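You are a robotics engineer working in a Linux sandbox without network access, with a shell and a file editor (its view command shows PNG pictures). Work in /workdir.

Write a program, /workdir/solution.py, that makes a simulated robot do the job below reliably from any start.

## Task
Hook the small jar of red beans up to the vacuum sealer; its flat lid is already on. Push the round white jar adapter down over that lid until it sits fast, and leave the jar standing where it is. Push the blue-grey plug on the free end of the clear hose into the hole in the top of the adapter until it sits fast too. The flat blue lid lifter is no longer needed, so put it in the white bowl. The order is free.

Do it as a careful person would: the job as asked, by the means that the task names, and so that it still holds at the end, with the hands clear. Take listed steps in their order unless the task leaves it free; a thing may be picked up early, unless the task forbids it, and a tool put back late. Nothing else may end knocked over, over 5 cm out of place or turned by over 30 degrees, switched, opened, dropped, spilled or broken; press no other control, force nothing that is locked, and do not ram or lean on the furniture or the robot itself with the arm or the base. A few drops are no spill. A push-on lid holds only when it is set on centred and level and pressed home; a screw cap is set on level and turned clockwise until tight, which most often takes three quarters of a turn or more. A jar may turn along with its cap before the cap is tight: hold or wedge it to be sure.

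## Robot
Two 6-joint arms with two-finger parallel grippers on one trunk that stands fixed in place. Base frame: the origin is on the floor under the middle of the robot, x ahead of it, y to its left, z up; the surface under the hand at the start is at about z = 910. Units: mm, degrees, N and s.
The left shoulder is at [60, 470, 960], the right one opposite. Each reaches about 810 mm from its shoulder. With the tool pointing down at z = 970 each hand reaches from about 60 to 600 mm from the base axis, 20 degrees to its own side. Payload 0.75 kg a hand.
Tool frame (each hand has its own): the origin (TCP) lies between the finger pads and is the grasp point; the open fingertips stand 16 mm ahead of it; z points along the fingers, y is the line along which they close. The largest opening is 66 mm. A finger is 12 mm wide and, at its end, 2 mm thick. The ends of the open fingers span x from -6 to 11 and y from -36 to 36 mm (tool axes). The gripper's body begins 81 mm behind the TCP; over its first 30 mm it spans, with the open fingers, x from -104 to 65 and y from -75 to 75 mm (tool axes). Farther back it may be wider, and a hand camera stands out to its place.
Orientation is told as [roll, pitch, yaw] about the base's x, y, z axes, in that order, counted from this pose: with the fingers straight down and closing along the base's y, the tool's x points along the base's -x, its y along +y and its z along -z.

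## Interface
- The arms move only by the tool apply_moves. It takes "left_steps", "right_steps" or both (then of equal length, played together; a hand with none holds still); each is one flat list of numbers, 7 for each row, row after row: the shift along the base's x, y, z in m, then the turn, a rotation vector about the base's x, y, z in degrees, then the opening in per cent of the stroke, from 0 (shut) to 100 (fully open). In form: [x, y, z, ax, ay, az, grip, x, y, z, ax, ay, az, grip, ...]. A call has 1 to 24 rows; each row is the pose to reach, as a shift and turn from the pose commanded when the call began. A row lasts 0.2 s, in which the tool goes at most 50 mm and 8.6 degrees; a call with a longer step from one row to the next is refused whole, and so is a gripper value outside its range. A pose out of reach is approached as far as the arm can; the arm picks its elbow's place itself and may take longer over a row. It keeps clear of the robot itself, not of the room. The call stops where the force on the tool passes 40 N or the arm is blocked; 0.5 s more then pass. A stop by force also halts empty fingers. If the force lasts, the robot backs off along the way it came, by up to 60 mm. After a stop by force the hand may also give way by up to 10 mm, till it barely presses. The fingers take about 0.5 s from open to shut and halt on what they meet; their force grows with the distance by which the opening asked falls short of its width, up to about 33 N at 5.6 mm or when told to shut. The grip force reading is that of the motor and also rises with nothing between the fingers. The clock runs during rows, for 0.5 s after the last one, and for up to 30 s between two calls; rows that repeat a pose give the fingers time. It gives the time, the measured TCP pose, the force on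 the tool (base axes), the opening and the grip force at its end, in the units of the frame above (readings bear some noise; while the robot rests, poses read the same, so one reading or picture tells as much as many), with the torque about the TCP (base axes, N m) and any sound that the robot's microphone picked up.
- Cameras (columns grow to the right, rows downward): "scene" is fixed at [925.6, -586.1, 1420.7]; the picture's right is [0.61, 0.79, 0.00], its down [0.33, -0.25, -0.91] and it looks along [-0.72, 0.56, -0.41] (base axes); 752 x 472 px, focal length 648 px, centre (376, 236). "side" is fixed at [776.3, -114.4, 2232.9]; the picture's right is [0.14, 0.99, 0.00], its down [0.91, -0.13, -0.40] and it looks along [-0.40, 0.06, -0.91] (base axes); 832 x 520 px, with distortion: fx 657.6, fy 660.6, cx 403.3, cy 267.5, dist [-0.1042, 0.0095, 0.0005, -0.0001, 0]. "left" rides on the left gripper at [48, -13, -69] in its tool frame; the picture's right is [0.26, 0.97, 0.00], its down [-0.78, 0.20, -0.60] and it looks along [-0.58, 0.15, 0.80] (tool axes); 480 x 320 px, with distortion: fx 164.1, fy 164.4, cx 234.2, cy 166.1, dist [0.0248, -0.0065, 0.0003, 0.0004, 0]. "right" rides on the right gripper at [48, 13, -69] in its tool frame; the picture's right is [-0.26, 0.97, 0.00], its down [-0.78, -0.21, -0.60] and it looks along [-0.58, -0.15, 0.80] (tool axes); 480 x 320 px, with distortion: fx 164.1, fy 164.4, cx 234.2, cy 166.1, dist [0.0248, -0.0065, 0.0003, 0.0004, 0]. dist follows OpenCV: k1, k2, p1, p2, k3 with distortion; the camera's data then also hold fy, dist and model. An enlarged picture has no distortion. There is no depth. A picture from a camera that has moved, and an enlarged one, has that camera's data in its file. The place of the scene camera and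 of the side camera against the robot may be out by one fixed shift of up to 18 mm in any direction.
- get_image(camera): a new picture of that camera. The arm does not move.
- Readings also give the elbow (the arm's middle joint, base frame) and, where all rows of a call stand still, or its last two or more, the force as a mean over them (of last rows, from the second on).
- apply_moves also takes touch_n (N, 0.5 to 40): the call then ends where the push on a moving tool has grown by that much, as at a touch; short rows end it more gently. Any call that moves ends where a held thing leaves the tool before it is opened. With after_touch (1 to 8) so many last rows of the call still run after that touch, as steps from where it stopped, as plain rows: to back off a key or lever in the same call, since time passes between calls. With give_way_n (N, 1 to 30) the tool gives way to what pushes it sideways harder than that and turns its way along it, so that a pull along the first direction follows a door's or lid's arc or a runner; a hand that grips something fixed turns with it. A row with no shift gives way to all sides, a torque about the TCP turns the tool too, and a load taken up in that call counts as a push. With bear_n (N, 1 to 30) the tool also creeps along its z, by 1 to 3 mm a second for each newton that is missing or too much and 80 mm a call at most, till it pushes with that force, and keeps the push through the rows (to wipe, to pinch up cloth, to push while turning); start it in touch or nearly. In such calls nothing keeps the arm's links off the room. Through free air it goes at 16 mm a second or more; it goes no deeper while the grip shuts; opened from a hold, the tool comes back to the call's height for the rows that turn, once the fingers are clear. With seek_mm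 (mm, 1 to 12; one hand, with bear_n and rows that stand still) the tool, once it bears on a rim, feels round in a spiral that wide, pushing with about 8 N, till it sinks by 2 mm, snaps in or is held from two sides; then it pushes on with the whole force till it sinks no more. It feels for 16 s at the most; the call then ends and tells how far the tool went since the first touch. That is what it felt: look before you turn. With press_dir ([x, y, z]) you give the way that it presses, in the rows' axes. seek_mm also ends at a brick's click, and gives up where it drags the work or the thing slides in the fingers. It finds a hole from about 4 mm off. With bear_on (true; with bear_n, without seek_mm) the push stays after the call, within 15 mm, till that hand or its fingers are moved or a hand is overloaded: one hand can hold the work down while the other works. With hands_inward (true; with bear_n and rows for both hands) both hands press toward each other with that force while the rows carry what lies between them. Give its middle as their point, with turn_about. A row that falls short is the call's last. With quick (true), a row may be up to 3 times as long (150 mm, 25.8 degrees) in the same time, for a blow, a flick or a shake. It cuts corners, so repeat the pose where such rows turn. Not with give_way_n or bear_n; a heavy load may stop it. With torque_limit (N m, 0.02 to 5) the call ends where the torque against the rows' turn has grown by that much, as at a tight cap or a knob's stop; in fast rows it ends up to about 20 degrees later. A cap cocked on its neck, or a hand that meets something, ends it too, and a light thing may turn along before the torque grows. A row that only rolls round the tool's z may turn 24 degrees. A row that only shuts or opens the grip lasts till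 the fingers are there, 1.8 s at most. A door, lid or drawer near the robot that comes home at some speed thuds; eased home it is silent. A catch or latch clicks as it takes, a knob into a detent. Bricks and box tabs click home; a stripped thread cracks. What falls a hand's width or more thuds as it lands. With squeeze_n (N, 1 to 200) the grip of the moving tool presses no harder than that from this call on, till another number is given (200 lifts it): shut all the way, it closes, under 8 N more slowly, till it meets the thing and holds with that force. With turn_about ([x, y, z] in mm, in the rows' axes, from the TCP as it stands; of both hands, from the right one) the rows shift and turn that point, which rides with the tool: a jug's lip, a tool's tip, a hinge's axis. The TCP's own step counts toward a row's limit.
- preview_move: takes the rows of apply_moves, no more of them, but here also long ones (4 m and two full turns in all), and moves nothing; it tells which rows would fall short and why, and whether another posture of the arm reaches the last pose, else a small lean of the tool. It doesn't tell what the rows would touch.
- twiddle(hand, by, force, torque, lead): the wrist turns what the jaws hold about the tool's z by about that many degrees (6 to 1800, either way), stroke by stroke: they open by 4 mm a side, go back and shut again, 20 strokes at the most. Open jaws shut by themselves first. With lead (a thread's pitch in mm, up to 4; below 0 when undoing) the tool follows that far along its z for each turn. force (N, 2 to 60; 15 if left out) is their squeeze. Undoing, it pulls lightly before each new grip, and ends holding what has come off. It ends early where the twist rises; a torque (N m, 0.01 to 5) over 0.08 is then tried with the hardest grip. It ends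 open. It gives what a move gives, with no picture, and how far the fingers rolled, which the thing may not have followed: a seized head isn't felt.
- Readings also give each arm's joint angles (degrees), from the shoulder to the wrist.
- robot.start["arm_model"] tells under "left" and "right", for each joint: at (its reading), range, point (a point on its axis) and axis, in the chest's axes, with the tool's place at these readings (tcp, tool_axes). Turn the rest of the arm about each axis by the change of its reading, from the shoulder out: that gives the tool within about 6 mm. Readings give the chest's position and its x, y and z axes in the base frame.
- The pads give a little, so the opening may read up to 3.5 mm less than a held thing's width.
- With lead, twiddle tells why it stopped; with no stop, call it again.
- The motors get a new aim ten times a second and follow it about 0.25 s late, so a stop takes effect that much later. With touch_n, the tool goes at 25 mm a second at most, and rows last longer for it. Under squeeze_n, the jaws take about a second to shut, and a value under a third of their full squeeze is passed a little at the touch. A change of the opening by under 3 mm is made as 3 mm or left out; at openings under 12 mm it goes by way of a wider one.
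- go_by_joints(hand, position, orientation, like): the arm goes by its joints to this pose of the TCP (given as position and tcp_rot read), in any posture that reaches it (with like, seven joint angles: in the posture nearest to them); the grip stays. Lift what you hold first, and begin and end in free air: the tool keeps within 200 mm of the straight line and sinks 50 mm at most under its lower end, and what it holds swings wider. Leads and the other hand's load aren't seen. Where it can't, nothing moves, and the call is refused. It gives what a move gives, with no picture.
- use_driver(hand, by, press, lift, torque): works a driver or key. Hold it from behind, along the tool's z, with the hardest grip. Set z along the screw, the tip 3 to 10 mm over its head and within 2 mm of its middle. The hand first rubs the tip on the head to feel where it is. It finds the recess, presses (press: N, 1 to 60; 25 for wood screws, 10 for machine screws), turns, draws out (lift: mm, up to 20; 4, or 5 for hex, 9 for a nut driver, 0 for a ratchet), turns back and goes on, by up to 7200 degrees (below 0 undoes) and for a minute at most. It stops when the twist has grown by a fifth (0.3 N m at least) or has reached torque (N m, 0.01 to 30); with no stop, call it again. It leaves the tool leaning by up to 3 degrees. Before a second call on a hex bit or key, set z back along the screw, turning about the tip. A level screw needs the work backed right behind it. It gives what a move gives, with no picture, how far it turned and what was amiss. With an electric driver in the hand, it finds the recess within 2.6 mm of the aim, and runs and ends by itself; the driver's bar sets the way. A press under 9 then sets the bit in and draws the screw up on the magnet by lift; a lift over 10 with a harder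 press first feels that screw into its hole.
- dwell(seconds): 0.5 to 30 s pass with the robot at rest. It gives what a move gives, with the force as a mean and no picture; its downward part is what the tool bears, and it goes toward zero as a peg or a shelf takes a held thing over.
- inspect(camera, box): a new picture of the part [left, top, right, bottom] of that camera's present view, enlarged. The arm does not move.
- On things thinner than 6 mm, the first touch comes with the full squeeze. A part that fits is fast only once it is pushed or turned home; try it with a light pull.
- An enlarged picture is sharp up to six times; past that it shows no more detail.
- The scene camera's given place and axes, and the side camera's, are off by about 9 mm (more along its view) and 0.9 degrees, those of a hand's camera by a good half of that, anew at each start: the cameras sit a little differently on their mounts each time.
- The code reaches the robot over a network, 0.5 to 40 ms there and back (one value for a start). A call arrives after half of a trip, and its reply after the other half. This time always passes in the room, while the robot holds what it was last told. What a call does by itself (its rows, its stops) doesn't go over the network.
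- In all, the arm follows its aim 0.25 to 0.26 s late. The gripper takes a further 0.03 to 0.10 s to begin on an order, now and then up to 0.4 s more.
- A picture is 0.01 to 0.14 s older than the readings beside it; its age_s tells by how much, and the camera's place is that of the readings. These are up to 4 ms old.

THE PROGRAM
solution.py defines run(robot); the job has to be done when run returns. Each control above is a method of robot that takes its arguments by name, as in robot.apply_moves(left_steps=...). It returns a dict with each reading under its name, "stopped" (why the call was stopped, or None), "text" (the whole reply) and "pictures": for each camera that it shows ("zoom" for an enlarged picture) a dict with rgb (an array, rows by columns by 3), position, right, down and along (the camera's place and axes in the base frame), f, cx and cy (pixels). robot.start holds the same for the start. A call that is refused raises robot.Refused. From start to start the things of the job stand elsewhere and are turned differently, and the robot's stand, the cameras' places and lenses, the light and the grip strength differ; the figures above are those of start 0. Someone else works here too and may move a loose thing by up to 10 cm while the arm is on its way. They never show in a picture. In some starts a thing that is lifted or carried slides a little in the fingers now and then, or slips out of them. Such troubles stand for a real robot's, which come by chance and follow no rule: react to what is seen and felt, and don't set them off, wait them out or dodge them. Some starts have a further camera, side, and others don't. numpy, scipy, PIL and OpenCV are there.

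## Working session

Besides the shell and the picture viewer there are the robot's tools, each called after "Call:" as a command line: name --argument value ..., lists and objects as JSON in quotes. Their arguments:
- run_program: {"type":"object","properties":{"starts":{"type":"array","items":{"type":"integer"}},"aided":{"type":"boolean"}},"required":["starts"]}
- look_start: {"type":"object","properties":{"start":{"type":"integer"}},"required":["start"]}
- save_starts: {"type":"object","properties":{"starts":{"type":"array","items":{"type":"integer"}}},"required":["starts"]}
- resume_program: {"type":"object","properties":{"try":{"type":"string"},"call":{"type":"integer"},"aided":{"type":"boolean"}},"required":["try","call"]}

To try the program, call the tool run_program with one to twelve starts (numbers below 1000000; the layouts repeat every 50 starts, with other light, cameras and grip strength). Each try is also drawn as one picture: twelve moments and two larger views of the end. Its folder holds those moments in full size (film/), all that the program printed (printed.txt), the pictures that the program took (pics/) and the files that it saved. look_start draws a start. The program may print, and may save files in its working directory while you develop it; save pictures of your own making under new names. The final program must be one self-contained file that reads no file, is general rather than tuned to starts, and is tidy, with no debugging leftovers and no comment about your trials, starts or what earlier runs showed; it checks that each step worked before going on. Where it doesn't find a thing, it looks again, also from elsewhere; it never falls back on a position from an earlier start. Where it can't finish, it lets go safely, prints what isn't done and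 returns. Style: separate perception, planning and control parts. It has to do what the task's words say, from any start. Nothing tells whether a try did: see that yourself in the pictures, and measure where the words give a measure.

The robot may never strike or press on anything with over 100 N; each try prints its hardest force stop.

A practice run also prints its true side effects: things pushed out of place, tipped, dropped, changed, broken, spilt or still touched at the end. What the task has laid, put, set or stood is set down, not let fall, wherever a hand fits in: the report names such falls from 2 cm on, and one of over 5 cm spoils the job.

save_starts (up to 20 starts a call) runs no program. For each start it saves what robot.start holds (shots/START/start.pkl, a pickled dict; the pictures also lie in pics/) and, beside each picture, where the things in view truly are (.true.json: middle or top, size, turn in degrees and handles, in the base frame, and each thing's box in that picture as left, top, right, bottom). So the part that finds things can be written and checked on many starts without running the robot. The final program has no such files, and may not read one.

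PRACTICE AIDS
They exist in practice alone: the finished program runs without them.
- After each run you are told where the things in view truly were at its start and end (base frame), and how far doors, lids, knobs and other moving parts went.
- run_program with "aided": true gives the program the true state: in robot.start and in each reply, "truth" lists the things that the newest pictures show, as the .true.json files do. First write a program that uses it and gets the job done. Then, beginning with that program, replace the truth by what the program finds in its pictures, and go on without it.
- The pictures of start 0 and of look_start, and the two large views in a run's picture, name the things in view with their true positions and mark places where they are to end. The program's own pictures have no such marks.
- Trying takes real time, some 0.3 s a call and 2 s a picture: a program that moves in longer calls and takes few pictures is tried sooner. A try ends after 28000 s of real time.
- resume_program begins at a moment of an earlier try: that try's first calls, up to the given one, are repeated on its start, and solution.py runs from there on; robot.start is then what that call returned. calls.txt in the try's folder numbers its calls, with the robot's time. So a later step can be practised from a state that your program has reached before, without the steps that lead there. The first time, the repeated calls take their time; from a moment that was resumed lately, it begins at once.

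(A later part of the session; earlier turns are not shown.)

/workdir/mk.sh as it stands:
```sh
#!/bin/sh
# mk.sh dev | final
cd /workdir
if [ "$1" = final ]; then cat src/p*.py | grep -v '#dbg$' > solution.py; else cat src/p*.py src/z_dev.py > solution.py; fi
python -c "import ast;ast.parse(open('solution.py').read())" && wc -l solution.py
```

```bash
cd /workdir && cat src/p1_fit.py src/p2_models.py
```

```text
# ------------------------------------------------- perception: contour fitting

class View:
    """An undistorted picture with its camera."""

    def __init__(self, rgb, f, centre, pose):
        self.rgb, self.f, self.centre, self.pose = rgb, f, np.array(centre, float), pose
        self.size = np.array(rgb.shape[1::-1])
        self.hidden = np.zeros(rgb.shape[:2], np.uint8)
        self.light = np.log(rgb.astype(np.float32) + 12)
        self._edge_maps = {}

    @classmethod
    def of(cls, picture):
        axes = np.column_stack([picture["right"], picture["down"], picture["along"]])
        return cls(picture["rgb"], picture["f"], (picture["cx"], picture["cy"]),
                   Pose(picture["position"], Rotation.from_matrix(axes).as_matrix()))

    def copy(self):
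        view = View(self.rgb, self.f, self.centre, self.pose)
        view.hidden = self.hidden.copy()
        return view

    def shrunk(self, factor):
        if factor > 0.9:
            return self
        small = cv2.resize(self.rgb, None, fx=factor, fy=factor, interpolation=cv2.INTER_AREA)
        view = View(small, self.f * factor, (self.centre + 0.5) * factor - 0.5, self.pose)
        view.hidden = cv2.resize(self.hidden, small.shape[1::-1], interpolation=cv2.INTER_NEAREST)
        return view

    def project(self, points):
        local = (np.asarray(points, float) - self.pose.p) @ self.pose.R
        return self.centre + self.f * local[..., :2] / np.maximum(local[..., 2:], 1.0)

    def depth(self, points):
        return (np.asarray(points, float) - self.pose.p) @ self.pose.axis

    def ray(self, pixel):
        return unit(self.pose.R @ np.append((np.asarray(pixel) - self.centre) / self.f, 1))

    def on_plane(self, pixel, height):
        ray = self.ray(pixel)
        return self.pose.p + ray * (height - self.pose.p[2]) / min(ray[2], -1e-3)

    def shows(self, pixels):
        """Which pixels lie in the picture and are not covered."""
        inside = np.all((pixels > 2) & (pixels < self.size - 3), axis=-1)
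        at = np.clip(pixels, 0, self.size - 1).astype(int)
        return inside & (self.hidden[at[..., 1], at[..., 0]] == 0)

    def cover(self, points, margin=3):
        """Marks the convex solid with these corners as hiding what lies behind it."""
        points = points[self.depth(points) > 3]
        if len(points) > 2:
            hull = cv2.convexHull(np.clip(self.project(points), -2e4, 2e4).astype(np.int32))
            cv2.fillConvexPoly(self.hidden, hull, 1)
            cv2.polylines(self.hidden, [hull], True, 1, 2 * margin)

    def sample(self, image, pixels):
        pixels = pixels.astype(np.float32)
        return cv2.remap(image, pixels[..., 0], pixels[..., 1], cv2.INTER_LINEAR,
                         borderMode=cv2.BORDER_REPLICATE)

    def edge_maps(self, cue, blur):
        """Edge evidence for 16 directions of the outward normal, widened to about blur pixels."""
        if (cue, blur) not in self._edge_maps:
            smooth = cv2.GaussianBlur(self.light, (0, 0), 0.6 + 0.25 * blur)
            gy, gx = np.gradient(smooth, axis=(0, 1))
            maps = []
            for k in range(16):
                c, s = np.float32(np.cos(k * np.pi / 8)), np.float32(np.sin(k * np.pi / 8))
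                found = edge_evidence(c * gx + s * gy, c * gy - s * gx, cue)
                found = cv2.dilate(found, np.ones((blur | 1, blur | 1), np.uint8))
                found -= 0.8 * cv2.blur(found, (6 * blur + 7,) * 2)
                found[self.hidden > 0] = 0.08
                maps.append(np.pad(found[1:-1, 1:-1], 1, constant_values=0.08))
            self._edge_maps[cue, blur] = np.array(maps)
        return self._edge_maps[cue, blur]


def redness(light):
    return light[..., 0] - light[..., 1] - np.abs(light[..., 1] - light[..., 2])


def blueness(light):
    return (light[..., 1] + light[..., 2]) / 2 - light[..., 0]


def edge_strength(slope, cue):
    """How well a colour slope (outward, per pixel) suits a thing with this look."""
    if cue == "dark":
        return slope.mean(-1)
    if cue in ("blue", "on blue"):
        return (3.0 if cue == "blue" else -3.0) * (slope[..., 0] - slope[..., 2]) + 0.15 * np.abs(slope.mean(-1))
    return np.sqrt(np.mean(slope ** 2, axis=-1))


def edge_evidence(across, along, cue):
    """0 to 1: a clear edge that runs in the expected direction."""
    strength = edge_strength(across, cue) - 1.5 * np.abs(edge_strength(along, cue))
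    strength = np.maximum(strength - 0.002, 0)
    return strength / (strength + 0.012)


class Part:
    """A convex piece of a thing, or a mark on it. Its outline counts where keep(points, camera) holds.

    Of blue pieces only their common silhouette counts."""

    def __init__(self, corners, cue="any", keep=None, mark=False, weight=1.0):
        self.corners = np.asarray(corners, float)
        self.cue, self.keep, self.mark, self.weight = cue, keep, mark, weight
        self.height = self.corners[:, 2].mean()


def lathe(profile, count=72):
    """Corners of the solid of revolution through these (radius, height) pairs."""
    return loft([(r, r, z) for r, z in profile], count)


def loft(sections, count=32, squareness=2.0):
    """Corners of a solid along z through these (half x, half y, z) superellipses."""
    angles = np.linspace(0, 2 * np.pi, count, endpoint=False)
    ring = np.column_stack([np.cos(angles), np.sin(angles)])
    ring /= np.linalg.norm(ring, squareness, axis=1, keepdims=True)
    return np.concatenate([np.column_stack([ring * [x, y], np.full(count, z)]) for x, y, z in sections])


def box(xs, ys, zs):
    return np.array([[x, y, z] for x in xs for y in ys for z in zs], float)


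class Outline:
    """Points on the visible contours of a model (parts stacked along its z) in one view."""

    def __init__(self, view, model, pose, spacing=4.0):
        eye = pose.inverse().at(view.pose.p)
        hulls, pieces = [], []
        for part in model:
            corners = pose.at(part.corners)
            pixels = view.project(corners)
            order = cv2.convexHull(pixels.astype(np.float32), returnPoints=False)[:, 0]
            hulls.append(pixels[order])
            if len(order) < 3 or view.depth(corners).min() < 5:
                pieces.append((np.zeros((0, 3)), np.zeros((0, 2))))
            else:
                pieces.append(self._walk(part.corners[order], pixels[order], view.depth(corners[order]), spacing))
        points, normals, cues, weights, owners = [], [], [], [], []
        for index, (part, (local, normal)) in enumerate(zip(model, pieces)):
            pixels = view.project(pose.at(local))
            seen = np.ones(len(local), bool) if part.keep is None else part.keep(local, eye)
            for other, hull in zip(model, hulls):
                in_front = (other.height - part.height) * (eye[2] - part.height) > 0
                if (in_front and not (part.mark or other.mark)) or (part.cue == "blue" and other is not part):
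                    seen &= ~self._inside(hull, pixels)
            points.append(local[seen])
            normals.append(normal[seen])
            cues += [part.cue] * seen.sum()
            weights += [part.weight] * seen.sum()
            owners += [index] * seen.sum()
        self.points = pose.at(np.concatenate(points))
        self.normals, self.cues = np.concatenate(normals), np.array(cues)
        self.weights, self.owners = np.array(weights), np.array(owners)
        self.pixels = view.project(self.points)

    @staticmethod
    def _walk(corners, pixels, depths, spacing):
        sides = np.roll(pixels, -1, 0) - pixels
        lengths = np.linalg.norm(sides, axis=1) + 1e-9
        ends = np.cumsum(lengths)
        count = int(np.clip(ends[-1] / spacing, 12, 400))
        steps = (np.arange(count) + 0.5) * ends[-1] / count
        side = np.searchsorted(ends, steps)
        share = 1 - (ends[side] - steps) / lengths[side]
        after = (side + 1) % len(corners)
        share = (share / depths[after] / (share / depths[after] + (1 - share) / depths[side]))[:, None]
        normals = sides[side, ::-1] * [1, -1] / lengths[side, None]
        return corners[side] * (1 - share) + corners[after] * share, normals

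    @staticmethod
    def _inside(hull, pixels):
        sides = np.roll(hull, -1, 0) - hull
        normals = sides[:, ::-1] * [1, -1] / (np.linalg.norm(sides, axis=1)[:, None] + 1e-9)
        return np.all(pixels @ normals.T - np.sum(hull * normals, axis=1) < 1.0, axis=1)


def rate_shifts(view, model, pose, shifts, blur):
    """Edge evidence for the model at each of these shifts from its pose."""
    outline = Outline(view, model, pose)
    if len(outline.points) < 8:
        return np.zeros(len(shifts))
    pick = np.unique(np.linspace(0, len(outline.points) - 1, 140).astype(int))
    bins = np.round(np.arctan2(outline.normals[pick, 1], outline.normals[pick, 0]) * 8 / np.pi).astype(int) % 16
    pixels = np.clip(np.round(view.project(outline.points[pick] + shifts[:, None])), 0, view.size - 1).astype(int)
    total = np.zeros(len(shifts))
    for cue in set(outline.cues[pick]):
        of = outline.cues[pick] == cue
        total += view.edge_maps(cue, blur)[bins[of], pixels[:, of, 1], pixels[:, of, 0]] @ outline.weights[pick][of]
    return total / outline.weights[pick].sum()


def edge_profiles(view, outline, reach):
    """Edge evidence and strength along each contour point's normal, every half pixel."""
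    offsets = np.arange(-reach - 0.5, reach + 0.6, 0.5)
    smooth = cv2.GaussianBlur(view.light, (0, 0), 0.8)
    centres = outline.pixels[:, None] + offsets[None, :, None] * outline.normals[:, None]
    tangents = outline.normals[:, None, ::-1] * [1, -1]
    strips = [view.sample(smooth, centres + k * tangents) for k in (-1.5, 0, 1.5)]
    mean = sum(strips) / 3
    across, along = mean[:, 2:] - mean[:, :-2], (strips[2] - strips[0])[:, 1:-1] / 3
    evidence, strength = np.zeros(across.shape[:2]), np.zeros(across.shape[:2])
    for cue in set(outline.cues):
        of = outline.cues == cue
        evidence[of] = edge_evidence(across[of], along[of], cue)
        strength[of] = edge_strength(across[of] * np.exp(mean[of, 1:-1].mean(-1, keepdims=True) / 1.5), cue)
    return offsets[1:-1], evidence * view.shows(centres[:, 1:-1]), strength


class Fit:
    """A fitted pose, the share of its outline that lies on edges and the share that is in view."""

    def __init__(self, pose, support=0.0, seen=0.0, spread=None):
        self.pose, self.support, self.seen, self.spread = pose, support, seen, spread


def refine(view, model, pose, prior, sigmas, reach=6.0):
    """Pulls the model onto the nearby edges; sigmas (mm in base axes, degrees in its own) tie it to the prior."""
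    axes = block_diag(np.eye(3), prior.R)
    stiffness = axes @ np.diag(1 / np.square(sigmas)) @ axes.T
    fit = Fit(pose)
    for tolerance in np.array([0.6, 0.45, 0.3, 0.2, 0.12, 0.1]) * reach + 0.3:
        outline = Outline(view, model, pose)
        seen = view.shows(outline.pixels)
        if seen.sum() < 12:
            return Fit(pose)
        offsets, evidence, strength = edge_profiles(view, outline, int(2.5 * tolerance) + 2)
        left, middle, right = strength[:, :-2], strength[:, 1:-1], strength[:, 2:]
        peaks = evidence[:, 1:-1] * ((middle >= left) & (middle > right)) * seen[:, None]
        places = offsets[1:-1] + 0.25 * np.clip((right - left) / np.maximum(2 * middle - left - right, 1e-9), -1, 1)
        arms = outline.points - pose.p
        nudges = [np.broadcast_to(e, arms.shape) for e in np.eye(3)] + [np.radians(np.cross(e, arms)) for e in np.eye(3)]
        slopes = np.column_stack([np.sum((view.project(outline.points + 0.01 * n) - outline.pixels) * outline.normals, 1)
                                  for n in nudges]) / 0.01
        drift = np.concatenate([pose.p - prior.p, turn_vector(pose.R @ prior.R.T)])
        step, rows = np.zeros(6), np.arange(len(arms))
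        for _ in range(5):
            likeness = peaks * np.exp(-0.5 * ((places - (slopes @ step)[:, None]) / tolerance) ** 2)
            best = likeness.argmax(1)
            weights = likeness[rows, best] * outline.weights * 0.3 / tolerance ** 2
            information = slopes.T @ (slopes * weights[:, None]) + stiffness
            step = np.linalg.solve(information, slopes.T @ (weights * places[rows, best]) - stiffness @ drift)
        pose = pose.moved(step[:3], step[3:])
        support = np.minimum(likeness[rows, best] / 0.5, 1) @ outline.weights / outline.weights[seen].sum()
        fit = Fit(pose, support, seen.mean(), np.linalg.inv(information))
    return fit


def blue_spill(view, model, pose):
    """The share of a blue thing's outline beyond which the picture goes on just as blue."""
    outline = Outline(view, model, pose)
    step = outline.normals * max(1.5 * view.f / view.depth(pose.p), 3)
    probes = (outline.pixels + np.multiply.outer([-1, 1], step))[:, (outline.cues == "blue") & view.shows(outline.pixels + step)]
    if probes.shape[1] < 12:
        return 0.0
    inside, outside = view.sample(blueness(view.light), probes)
    return np.mean(outside > 0.7 * np.median(inside) + 0.3 * np.median(outside))


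def locate(view, model, priors, sigmas, across, deep, tries=4):
    """Best fit within `across` mm sideways and `deep` mm along the line of sight of any prior pose."""
    corners = np.concatenate([part.corners for part in model])
    middle = corners.mean(0)
    sight = priors[0].at(middle) - view.pose.p
    if sight @ view.pose.axis < 10:
        return Fit(priors[0])
    extent = np.ptp(view.project(priors[0].at(corners)), axis=0).max()
    small = view.shrunk(110 / extent)
    shrink = small.f / view.f
    pixel = (sight @ view.pose.axis) / small.f
    side = unit(np.cross(sight, view.pose.R[:, 1]))
    count = int(np.clip(across / (2 * pixel), 1, 24))
    blur = int(np.clip(1.4 * across / count / pixel, 3, 7))
    layers = int(np.clip(deep / norm(sight) * extent * shrink / 4 + 0.7, 0, 6))
    steps = np.arange(-count, count + 1) * across / count
    depths = np.arange(-layers, layers + 1) * deep / max(layers, 1)
    a, b, c = (g.reshape(-1, 1) for g in np.meshgrid(steps, steps, depths))
    shifts = a * side + b * np.cross(unit(sight), side) + c * unit(sight)
    rated = np.array([rate_shifts(small, model, prior, shifts, blur) for prior in priors])
    fits = []
    for _ in range(tries):
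        which, index = np.unravel_index(rated.argmax(), rated.shape)
        prior = priors[which]
        fit = refine(small, model, prior.moved(shifts[index]), prior, sigmas, reach=1.0 + blur)
        if shrink < 1:
            fit = refine(view, model, fit.pose, prior, sigmas, reach=max(1.3 / shrink, 3.0))
        drift = (fit.pose.at(middle) - prior.at(middle)) / sigmas[:3]
        merit = fit.support * min(fit.seen + 0.3, 1) - blue_spill(view, model, fit.pose) - 0.04 * drift @ drift
        fits.append((merit, fit))
        near = np.hypot(a - a[index], b - b[index]) < 1.5 * blur * pixel
        rated[which, (near & (np.abs(c - c[index]) < 1.5 * deep / max(layers, 1)))[:, 0]] = -1
    return max(fits, key=lambda entry: entry[0])[1]


# --------------------------------------------------- perception: thing models

KNOB_TOP, RECESS_FLOOR = 52.0, 46.7
HOLE = Pose([0, 0, RECESS_FLOOR])
FINGERTIP = np.array([5.5, 0.0, 16.0])


def above(height):
    return lambda points, eye: points[:, 2] > height


def below(height):
    return lambda points, eye: points[:, 2] < height


def seen_from_above(height):
    return lambda points, eye: np.full(len(points), eye[2] > height)


def seen_in_recess(points, eye):
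    """Whether a point on the floor of the adapter's recess shows over the rim."""
    at_rim = points + (eye - points) * (KNOB_TOP - RECESS_FLOOR) / max(eye[2] - RECESS_FLOOR, 1e-3)
    return np.hypot(at_rim[:, 0], at_rim[:, 1]) < 15.5


def fingers(opening):
    wedge = np.concatenate([box([0.5, 10.5], [0, 2], [16]), box([-14, 17.3], [3.3, 16.7], [-20])])
    return [Part((wedge + [0, opening / 2, 0]) * [1, side, 1], "dark", above(-15)) for side in (-1, 1)]


def finger_solids(opening):
    solid = np.concatenate([box([0.5, 10.5], [0, 2], [16]), box([-22, 20], [4, 22], [-35]),
                            box([-29, 28], [6, 26], [-55])])
    return [(solid + [0, opening / 2, 0]) * [1, side, 1] for side in (-1, 1)]


class Kind:
    """What is known of one of the job's things: its shape, how it rests and its colour."""

    def __init__(self, name, model, radius, rest, least_support, rolls=(), colour=None, blob=0.0):
        self.name, self.model, self.radius, self.rest = name, model, radius, rest
        self.least_support, self.rolls, self.long = least_support, rolls, bool(rolls)
        self.colour, self.blob = colour, blob
        self.corners = np.concatenate([part.corners for part in model])
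        self.middle = (self.corners.min(0) + self.corners.max(0)) / 2

    def placed(self, middle, axes):
        """The pose with these axes in which the thing's middle is at this point."""
        return Pose(middle - axes @ self.middle, axes)

    def resting(self, point):
        """The poses in which the thing may rest on the table at this point."""
        turns = [lying(heading) @ about_z(roll) for roll in self.rolls for heading in range(0, 360, 12)]
        return [self.grounded(self.placed(point, axes)) for axes in turns or [np.eye(3)]]

    def grounded(self, pose, floor=TABLE):
        """The pose raised or lowered until the thing rests on a floor at this height."""
        bottom = pose.at(self.corners)[:, 2].min() if self.long else pose.at(self.middle)[2] - self.rest
        return pose.moved((floor - bottom) * UP)

    def strayed(self, pose, other):
        """Whether the thing lies quite differently in these two poses."""
        return norm(pose.at(self.middle) - other.at(self.middle)) > 32 or angle_between(pose.axis, other.axis) > 20

    def around(self, pose, angle):
        """The pose and, for a long thing, those turned from it by up to this angle, on any of its sides."""
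        if not (self.long and angle):
            return [pose]
        return [self.placed(pose.at(self.middle), about_z(heading) @ pose.R @ about_z(roll))
                for roll in self.rolls for heading in sorted(range(-angle, angle + 1, 12), key=abs)]


ADAPTER = Kind("adapter", [
    Part(lathe([(44.3, 0), (45, 1.2), (45, 12.2), (44.5, 13.7)])),
    Part(lathe([(40.8, 14), (38.5, 25.5), (37.3, 27.1), (12, 37.5)]), keep=above(15.5)),
    Part(lathe([(12.9, 42), (20.4, 47), (21.5, 50), (21.2, 51.8)]), keep=above(43)),
    Part(lathe([(16.5, KNOB_TOP)]), keep=seen_from_above(60), mark=True, weight=0.5),
    Part(lathe([(3.5, RECESS_FLOOR)], 36), "dark", seen_in_recess, mark=True, weight=3.0),
], radius=45, rest=26, least_support=0.45)

JAR = Kind("jar", [
    Part(lathe([(33.4, -2.7), (33.4, -1), (32.4, 0)])),
    Part(lathe([(28.9, 0)]), mark=True, weight=0.3),
], radius=41, rest=123, least_support=0.5, colour=redness, blob=18)

CAPPED_JAR = Kind("jar with the adapter", ADAPTER.model, radius=45, rest=134, least_support=0.45,
                  colour=redness, blob=18)

BOWL = Kind("bowl", [
    Part(lathe([(34.4, 0), (34.4, 6)])),
    Part(lathe([(38.4, 8), (51.2, 18), (61.7, 30), (69.3, 44), (73.4, 58), (74.5, 67), (74, 68)]), keep=above(9)),
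    Part(lathe([(73, 68)]), mark=True, weight=0.5),
], radius=75, rest=34, least_support=0.5)

LIFTER = Kind("lid lifter", [
    Part(loft([(4, 10.3, -59), (5.5, 11.8, -56.5), (5.5, 11.6, 33), (4, 10.5, 35)], squareness=4.7) + [5.5, 0, 0], "blue"),
    Part(box([0, 3.2], [-16, 16], [34.2, 56]), "blue"),
    Part(box([0, 16], [-16, 16], [55.4, 59]), "blue", lambda points, eye: (points[:, 0] < 14) | (np.abs(points[:, 1]) > 13)),
    Part(box([16, 17.2], [-12, 12], [49, 58]), "on blue", lambda points, eye: np.full(len(points), eye[0] > 40), mark=True),
], radius=61, rest=8, least_support=0.55, rolls=(0, 90, 180, 270), colour=blueness, blob=20)

PLUG = Kind("plug", [
    Part(lathe([(2.3, 0), (2.7, 8.1)], 24), "blue", below(7)),
    Part(lathe([(4.8, 8.1), (4.8, 13)], 24), "blue", below(12)),
    Part(np.concatenate([lathe([(4.8, 13)], 16),
                         loft([(6.1, 8.5, 14.9), (6.1, 8.5, 37.3), (5, 7.4, 39)], squareness=3.7)]),
         "blue", lambda points, eye: np.hypot(points[:, 0], points[:, 1]) > 5.2),
], radius=22, rest=6, least_support=0.45, rolls=(0, 90), colour=blueness, blob=7)


# ---------------------------------------------- perception: where to look closer

WORK_AREA = np.array([[210.0, -460.0], [680.0, 480.0]])
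CELL = 4.0


def likely_places(view, kind, area, count=3):
    """Points of the table within area ([low, high] corners) where the view suggests this thing."""
    xs, ys = (np.arange(low, high, CELL) for low, high in area.T)
    height = TABLE + (min(kind.rest, 22) if kind.colour else kind.rest)
    grid = np.stack(np.meshgrid(xs, ys, [height], indexing="ij"), -1)[:, :, 0]
    seen = view.shows(view.project(grid)) & (view.depth(grid) > 30)
    if not seen.any():
        return []
    score = (colour_score if kind.colour else outline_score)(view, kind, grid, seen)
    score[~seen] = 0
    places = []
    while len(places) < count and score.max() > 0.05:
        places.append(grid[np.unravel_index(score.argmax(), score.shape)])
        score[np.linalg.norm(grid - places[-1], axis=-1) < max(kind.radius, 35)] = 0
    return places


def colour_score(view, kind, grid, seen):
    """How much more of the thing's colour a patch of its size has than every side of it."""
    colour = view.sample(kind.colour(view.light), view.project(grid))
    colour[~seen] = np.median(colour[seen])
    patch = cv2.GaussianBlur(colour, (0, 0), 0.7 * kind.blob / CELL)
    step = (1.5 * kind.radius + 5) / CELL
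    around = [cv2.warpAffine(patch, np.array([[1, 0, step * np.cos(a)], [0, 1, step * np.sin(a)]]),
                             patch.shape[::-1], borderMode=cv2.BORDER_REFLECT)
              for a in np.arange(12) * np.pi / 6]
    return patch - np.sort(around, axis=0)[-1 if kind is PLUG else -3]


def outline_score(view, kind, grid, seen):
    """Edge evidence for the thing's outline at every point, worked out tile by tile."""
    score = np.zeros(grid.shape[:2])
    tile = int(np.clip(np.median(view.depth(grid[seen])) / 8 / CELL, 12, 40))
    for i in range(0, grid.shape[0], tile):
        for j in range(0, grid.shape[1], tile):
            part = np.s_[i:i + tile, j:j + tile]
            if seen[part].any():
                points = grid[part][seen[part]]
                pose = kind.resting(points.mean(0))[0]
                rated = [rate_shifts(view, kind.model, pose, points - points.mean(0) + rise * UP, 3)
                         for rise in (-20, 0, 20)]
                score[part][seen[part]] = np.max(rated, axis=0)
    return score


def lifter_shows_in(view, bowl):
    """Whether a fair share of the inside of the bowl at this pose is strongly blue."""
    disc = np.concatenate([lathe([(radius, 35)], radius) for radius in range(6, 55, 6)])
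    pixels = view.project(bowl.at(disc))[None]
    blue = view.sample(blueness(view.light), pixels)[view.shows(pixels)]
    dbg('blue share', np.percentile(blue, [25, 50, 80, 90, 95]).round(2).tolist() if len(blue) else None)  #dbg
    return len(blue) > 100 and np.percentile(blue, 92) - np.percentile(blue, 25) > 0.4
```

```bash
cd /workdir && ./mk.sh dev && cat tools/k.py && ls tools && cat src/z_dev.py
```

```text
1898 solution.py
exec(open('/workdir/tools/dev.py').read())
def layout_of(T):
    c=lambda n:np.array(T[n]['centre'])
    return Layout({JAR:Pose(c('sealed bean jar')+[0,0,63]),ADAPTER:Pose(c('jar sealer adapter')-[0,0,26]),BOWL:Pose(c('used dish')-[0,0,34]),
     LIFTER:Pose(c('lid lifter')-[0,0,9],lying(T['lid lifter']['yaw'])),PLUG:PLUG.placed(c('grey hose plug'),lying(-78))})
def desc(t): return '%4d/%3d'%(heading_of(t.R@[-1,0,0] if abs(t.axis[2])>.7 else t.axis),angle_between(t.axis,-UP))
if __name__=='__main__':
  for i in range(int(sys.argv[1]),int(sys.argv[2])):
    T=truth_of(i); T.setdefault('grey hose plug',{'centre':[442,339,916]}); L=layout_of(T); out='%2d'%i; t0=time.time()
    def step(k):
        global out,L
        out+=' |'
        for n in range(3):
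            t=plan_transfer(L,k,goal_of(L,k),4+2*n)
            if t is None: out+=' NONE'; break
            g=grip_frame(k,L[k])*t.grasp; h=hold_of(k,g,levelled(k,L[k])); e=t.end*h.inverse()
            out+=' %s%s>%s c%.1f g%.0f'%(t.side[0],desc(g),desc(e),t.cost,L.clearance(t.side,g,GRIPS[k].opening,[k]))
            if k.long: out+='' if abs(t.grasp.R[1,1])>.999 else '*'
            if route(L,t.side,home(t.side),backed(g,110),GRIPS[k].opening) is None: out+=' NOROUTE1'
            if route(L,t.side,g.moved(30*UP),e.moved((35 if not t.final or k is PLUG else 75)*UP),0,k,h) is None: out+=' NOROUTE2'
            if not t.final: out+=' RELAY%s'%(np.round(t.end.at(k.middle)-L[k].at(k.middle))[:2].astype(int))
            elif k in SEATS: out+=' w%d'%len(watch_posts(L,t.end.p+16*UP))
            L[k]=t.end
            if route(L,t.side,backed(e,60).moved(20*UP),home(t.side),66) is None: out+=' NOROUTE3'
            if t.final: break
        if k is ADAPTER: L=L.capped(L[k])
        if k is LIFTER: L.pop(k)
    for k in ((ADAPTER,LIFTER) if adapter_goes_first(L) else (LIFTER,ADAPTER)): step(k)
    step(PLUG)
    print(out,'%.0fs'%(time.time()-t0))
d.sh
dev.py
ed.py
gf.py
gl.py
grid.py
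k.py
kin.py
mont.py
overview.py
shape.py
tj.py
tk.py


# ---- development tail
import pickle, time, traceback
np.set_printoptions(precision=1, suppress=True, linewidth=220)
NAMES = {CAPPED_JAR: 'jar sealer adapter', JAR: 'sealed bean jar', ADAPTER: 'jar sealer adapter', BOWL: 'used dish', LIFTER: 'lid lifter', PLUG: 'grey hose plug'}
class Dev:
    n = 0; shown = {}; truth = {}; log = []; fits = []; st = {}; t = 0; lines = []
class Proxy:
    def __init__(s, robot):
        s._r = robot; s.start = robot.start; s.Refused = robot.Refused; s._take(robot.start)
    def _take(s, r):
        for t in r.get('truth', []):
            if 'centre' in t: Dev.truth[t['name']] = t
        Dev.st.update({k: v for k, v in r.items() if k.startswith(('left_', 'right_'))}); Dev.t = r.get('time_s', Dev.t)
    def __getattr__(s, name):
        def call(**kw):
            r = getattr(s._r, name)(**kw); Dev.n += 1; s._take(r)
            Dev.log.append(dict(n=Dev.n, name=name, tag='', kw=kw, r=r, st=dict(Dev.st), truth=dict(Dev.truth)))
            for l in r['text'].split('\n'):
                if l.startswith(('heard', 'stopped')): dbg('>>', l[:200])
            return r
        return call
def dbg(*a): Dev.lines.append(' '.join(str(x) for x in ('%3d %4.0fs' % (Dev.n, Dev.t), *a)))
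def keep_fit(cam, view, name, model, fit):
    Dev.fits.append(dict(n=Dev.n, cam=cam.name, kind=name, pose=(fit.pose.p, fit.pose.R), support=fit.support, seen=fit.seen,
                         view=(view.pose.p, view.pose.R), hidden=np.packbits(view.hidden), opening=Dev.st.get(cam.name + '_opening')))
def true_centre(kind):
    t = Dev.truth.get(NAMES[kind]); return None if t is None else np.array(t['centre']) + [0, 0, 62 * (kind is JAR)]
def truth_line():
    out = []
    for k in (JAR, ADAPTER, PLUG, LIFTER, BOWL):
        if NAMES[k] in Dev.truth:
            s = '%s%s t%s' % (k.name[:2], np.array(Dev.truth[NAMES[k]]['centre']).astype(int), Dev.truth[NAMES[k]].get('tilt'))
            if Dev.shown.get(k) != s: out.append(s); Dev.shown[k] = s
    return ' '.join(out)
def dbg_pose(tag, kind, pose, fit=None):
    c = true_centre(kind)
    dbg(tag, kind.name, pose.at(kind.middle), 'err', None if c is None else pose.at(kind.middle) - c,
        ('head %.0f pitch %.0f roll %.0f' % (heading_of(pose.axis), 90 - angle_between(pose.axis, UP), heading_of(lying(heading_of(pose.axis)).T @ pose.R[:, 0])) if kind.long else 'tilt %.1f' % angle_between(pose.axis, UP)),
        '' if fit is None else 'sup %.2f seen %.2f' % (fit.support, fit.seen))
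def dbg_report(w, r):
    f = [x for x in Dev.fits[-2:] if x['cam'] == w.camera.name]
    dbg('      ', w.camera.name, None if r is None else '%s ax %s sd %s over %s' % (r.pose.p, np.degrees(r.pose.axis[:2]), np.sqrt(np.diag(r.spread))[:3], w.overshoot), ' '.join('%s %.2f/%.2f' % (x['kind'][:7], x['support'], x['seen']) for x in f))
def dbg_gap(g, gap):
    a, b = true_centre(g.seat.kind), true_centre(g.seat.base)
    dbg('   GAP', gap.p, 'ax', np.degrees(gap.axis[:2]), 'true', None if a is None or b is None else a - b - gap.R @ g.seat.kind.middle + g.seat.base.middle - g.seat.frame.p,
        'tilt', Dev.truth.get(NAMES[g.seat.kind], {}).get('tilt'), 'F', Dev.st['left_ft_force'], 'op', Dev.st['left_opening'])
def dbg_hold(arm, fit):
    g = GRIPS[arm.load].point; h = fit and arm.pose.inverse() * fit.pose
    dbg('hold', arm.load.name, arm.hold.at(g), fit and 'moved %s turned %s sup %.2f seen %.2f' % (h.at(g) - arm.hold.at(g), turn_vector(h.R @ arm.hold.R.T), fit.support, fit.seen))
def dbg_look(job, tag):
    if Dev.truth: job.link.call('get_image', camera='side' if 'side' in job.cameras else 'scene'); dbg(tag, truth_line())
_run = run
def run(robot):
    t0 = time.process_time()
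    try: _run(Proxy(robot))
    except Exception: Dev.lines.append(traceback.format_exc()); print(traceback.format_exc()[-600:])
    finally:
        dbg('END cpu %.0f' % (time.process_time() - t0)); print(Dev.lines[-1])
        open('dbg.txt', 'w').write('\n'.join(Dev.lines) + '\n'); pickle.dump(Dev.log, open('log.pkl', 'wb')); pickle.dump(Dev.fits, open('fits.pkl', 'wb'))
```

```bash
cd /workdir && (timeout 560 python tools/k.py 0 25 > /tmp/k1.txt 2>&1 & timeout 560 python tools/k.py 25 50 > /tmp/k2.txt 2>&1; wait); cat /tmp/k1.txt /tmp/k2.txt | cut -c1-210
```

```text
 0 | r  16/ 10>  16/ 10 c1.2 g62 | l -75/ 32> -75/ 32 c0.0 g63 w3 | l 102/  9>-100/ 80 c1.0 g50 w3 2s
 1 | r 120/ 23> 101/ 20 c3.0 g56* | l -75/ 32> -75/ 32 c0.0 g63 w3 | l 102/ 29> 102/ 29 c0.3 g40 RELAY[59 12] l 102/  0>-100/ 90 c1.1 g40 w3 3s
 2 | l -75/ 32> -75/ 32 c0.0 g45 w3 | r  69/ 10>  69/  9 c1.7 g30 | l -78/  9>-100/ 80 c1.0 g41 w3 2s
 3 | r   7/ 10>   8/ 10 c2.9 g18 | l -44/ 32> -44/ 32 c0.0 g53 w3 | l 102/ 29> 102/ 29 c0.5 g37 RELAY[59 12] l 102/  0>-100/ 90 c1.8 g38 w3 2s
 4 | l -29/ 44> -29/ 44 c0.0 g51 w3 | r 102/  0> 102/  0 c0.9 g69 | l 102/  0>-100/ 90 c1.2 g41 w3 2s
 5 | r  94/  9>  63/  9 c1.1 g55 | l  14/ 32>  14/ 32 c0.0 g45 w3 | l 102/  0>-100/ 90 c1.5 g31 w3 2s
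 6 | r 119/  0> 104/  0 c1.0 g41 | l -90/ 56> -90/ 56 c0.1 g48 w3 | l -78/  9>-120/ 80 c0.8 g76 w3 2s
 7 | r  94/  0>  94/  0 c0.9 g57 | l   0/ 56> -14/ 56 c0.5 g32 w3 | l 102/  0>-110/ 90 c2.6 g22 w3 2s
 8 | r  26/ 23>  31/ 19 c3.1 g33* | l -75/ 44> -75/ 44 c0.0 g57 w3 | l -78/ 20> -90/ 70 c0.7 g74 w3 3s
 9 | r  78/  0>  78/  0 c0.9 g72 | l -29/ 32> -29/ 32 c1.1 g25 w3 | l 102/ 29> 102/ 29 c0.5 g39 RELAY[59 12] l 102/  0>-110/ 90 c1.6 g32 w3 3s
10 | r   6/  9>   6/  9 c1.0 g50 | l-105/ 56> -90/ 56 c0.8 g42 w3 | l -78/  9>-110/ 80 c0.9 g71 w3 3s
11 | r  13/ 20>  13/ 20 c2.6 g26 | l-105/ 56> -90/ 56 c0.5 g33 w3 | l -78/  9>-110/ 80 c0.9 g49 w3 3s
12 | r 111/ 15>  94/  9 c2.6 g31* | r  44/ 32>  44/ 32 c0.1 g41 RELAY[-147  123] l   0/ 56> -14/ 56 c0.4 g34 w3 | l -78/  9>-120/100 c2.4 g32 w3 2s
13 | r 106/ 23>  71/ 19 c3.0 g56* | l   0/ 32>   0/ 32 c0.0 g45 w3 | l -80/ 15>-100/100 c3.5 g28* w3 2s
14 | r 116/  0> 101/  0 c1.0 g72 | l -75/ 56> -90/ 56 c0.4 g48 w3 | l -78/  9>-120/ 80 c0.8 g76 w3 3s
15 | r 144/ 23> 109/ 19 c3.2 g51* | l-105/ 20>-105/ 20 c0.4 g32 w3 | l -78/ 29> -90/ 60 c0.6 g40 w3 2s
16 | r  92/ 10>  92/ 10 c1.0 g43 | r  59/ 20>  59/ 20 c0.0 g45 RELAY[-29 -18] l   0/ 56> -14/ 56 c0.9 g30 w3 | l 102/  9>-100/ 80 c1.2 g50 w3 2s
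17 | r  72/ 10>  72/ 10 c1.4 g42 | l   0/ 44>   0/ 44 c0.0 g50 w3 | l 102/ 29> 102/ 29 c0.6 g37 RELAY[59 12] l -78/  9>-110/100 c1.9 g38 w3 2s
18 | r  12/  0>  12/  0 c0.9 g64 | l -90/ 44> -90/ 44 c0.0 g56 w3 | l -78/  0>-130/ 90 c1.1 g43 w3 3s
19 | r  11/ 10>  11/ 10 c2.3 g25 | l   0/ 32>   0/ 32 c0.0 g44 w3 | l  87/  0>-110/ 90 c2.2 g31* w3 2s
20 | r  20/  0>  20/  0 c0.9 g47 | l -14/ 56> -29/ 56 c0.1 g42 w3 | l -92/  9>-140/100 c3.4 g27* w3 2s
21 | r  40/ 10>  40/ 10 c1.0 g60 | l  14/ 56>   0/ 56 c0.1 g48 w3 | l 102/ 29> 102/ 29 c0.3 g40 RELAY[59 12] l 102/  0>-100/ 90 c2.0 g26 w3 3s
22 | r -19/ 12> -18/  0 c2.1 g61* | l -90/ 44> -90/ 44 c0.0 g41 w3 | l -78/ 20> -90/ 70 c0.6 g72 w3 2s
23 | r  -7/ 10>  -8/ 10 c2.2 g23 | l-105/ 32>-105/ 32 c0.0 g53 w3 | l -78/ 20> -80/ 70 c0.6 g74 w3 3s
24 | r  13/ 23>  18/ 19 c3.3 g29* | l -29/ 44> -29/ 44 c0.0 g57 w3 | l -78/  0>-130/ 90 c1.0 g46 w3 3s
25 | r  31/  0>  31/  0 c1.5 g30 | l-105/ 44>-105/ 44 c0.0 g51 w3 | l -78/  9>-120/ 80 c0.8 g76 w3 2s
26 | l -89/ 40> -44/ 40 c3.3 g18 RELAY[  24 -136] r -44/  0> -44/  0 c1.0 g42 | r  29/ 20>  29/ 20 c0.0 g50 RELAY[-152   29] l -14/ 56> -14/ 56 c0.1 g47 w3 | l -78/  9>-110/ 80 c0.8 g42 w3 4s
27 | r  86/  9>  55/  9 c1.2 g41 | l -14/ 20> -14/ 20 c0.0 g47 w3 | l -78/ 29> -80/ 60 c0.6 g40 w3 2s
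28 | l -75/ 32> -75/ 32 c0.0 g62 w3 | r 104/ 20>  89/ 20 c2.2 g53 | l 102/ 29> 102/ 29 c0.3 g37 RELAY[59 12] l 102/  0>-100/ 90 c1.1 g38 w3 3s
29 | r  33/  0>  33/  0 c0.9 g55 | l -29/ 32> -29/ 32 c0.0 g53 w3 | l 102/  0>-100/ 90 c3.0 g18 w3 2s
30 | r 138/ 20> 107/ 20 c2.0 g53 | l -75/ 44> -90/ 44 c0.1 g57 w3 | l 102/  0>-100/ 90 c1.0 g45 w3 3s
31 | l  14/ 44>   0/ 44 c0.1 g45 w3 | r -19/ 15> -16/ 10 c2.6 g31* | l 102/  0>-100/ 90 c1.2 g37 w3 2s
32 | r  89/ 20>  89/ 20 c1.3 g43 | l -44/ 44> -15/ 44 c0.1 g55 w3 | l -78/ 20> -90/ 70 c1.0 g34 w3 2s
33 | r  66/ 10>  66/  9 c1.2 g55 | l -75/ 44> -75/ 44 c0.0 g57 w3 | l -92/ 40> -78/ 39 c3.6 g17* RELAY[59 12] l 102/  0>-100/ 90 c2.0 g34 w3 3s
34 | r  52/ 10>  52/ 10 c1.2 g52 | l -75/ 32> -75/ 32 c0.0 g63 w3 | l 102/ 29> 102/ 29 c0.4 g40 RELAY[59 12] l 102/  0>-100/ 90 c1.1 g40 w3 3s
35 | r  95/ 10>  95/ 10 c1.1 g62 | l   0/ 56>   0/ 56 c0.5 g32 w3 | l 102/  0>-100/ 90 c1.2 g48 w3 2s
36 | r  65/ 20>  65/ 20 c2.2 g50 | l  29/ 44>  29/ 44 c0.1 g49 w3 | l 102/ 29> 102/ 29 c0.3 g40 RELAY[-59 -12] l 102/  0> -90/ 90 c1.5 g33 w3 3s
37 | r  92/ 23>  88/ 19 c2.9 g49* | l  29/ 56>   0/ 56 c0.3 g39 w3 | l 102/  0>-100/ 90 c2.0 g26 w3 2s
38 | r  -2/ 15>   0/  9 c2.1 g51* | l -75/ 44> -75/ 44 c0.0 g57 w3 | l -78/ 20> -80/ 70 c0.7 g74 w3 2s
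39 | l -75/ 32> -75/ 32 c0.0 g47 w3 | r 114/ 15>  97/ 10 c2.2 g46* | l 102/  0>-110/ 90 c1.1 g46 w3 2s
40 | r  14/  9>  14/  9 c1.0 g57 | l -29/ 56> -14/ 56 c0.0 g48 w3 | l 102/  0>-100/ 90 c1.6 g34 w3 2s
41 | r -11/ 15>  -9/  9 c2.1 g65* | l -59/ 32> -59/ 32 c0.0 g57 w3 | l 102/  0> -90/ 90 c2.5 g20 w3 2s
42 | r  86/ 20>  86/ 20 c1.8 g39 | l  14/ 56>   0/ 56 c1.2 g24 w3 | l 102/  0>-100/ 90 c1.1 g46 w3 2s
43 | r  20/ 23>  10/ 19 c2.8 g56* | l -75/ 20> -75/ 20 c0.0 g67 w3 | l -83/ 41> -78/ 38 c6.3 g15* RELAY[59 12] l -78/ 20> -80/ 70 c2.6 g21 w3 4s
44 | r  91/ 20>  91/ 20 c1.7 g49 | l -44/ 44> -59/ 44 c0.0 g57 w3 | l 102/ 29> 102/ 29 c0.3 g40 RELAY[59 12] l 102/  0>-100/ 90 c1.5 g33 w3 3s
45 | r  -3/ 29>  41/ 29 c1.0 g38 RELAY[ 25 -47] r  41/ 10>  41/ 10 c1.1 g40 | l-105/ 44>-105/ 44 c0.1 g45 w3 | l -78/ 20> -80/ 70 c0.6 g74 w3 3s
46 | r   4/ 20>   4/ 19 c2.0 g53 | l   0/ 32>   0/ 32 c0.9 g29 w3 | l -78/  9>-120/100 c2.7 g26 w3 2s
47 | r 102/  9> 102/  9 c1.4 g32 | l -44/ 32> -44/ 32 c0.0 g51 w3 | l 102/  0>-100/ 90 c1.1 g53 w3 2s
48 | r  13/  0>  13/  0 c1.0 g42 | r  29/ 32>  29/ 32 c0.0 g52 RELAY[-81 -37] l -14/ 56> -14/ 56 c0.5 g38 w3 | l -78/  9>-130/100 c1.8 g46 w3 3s
49 | r  52/  9>  52/  9 c1.0 g55 | r  44/ 32>   0/ 32 c0.1 g46 RELAY[-33 -45] l -29/ 56> -14/ 56 c0.6 g31 w3 | l 102/  0>-100/ 90 c1.3 g57 w3 3s
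```

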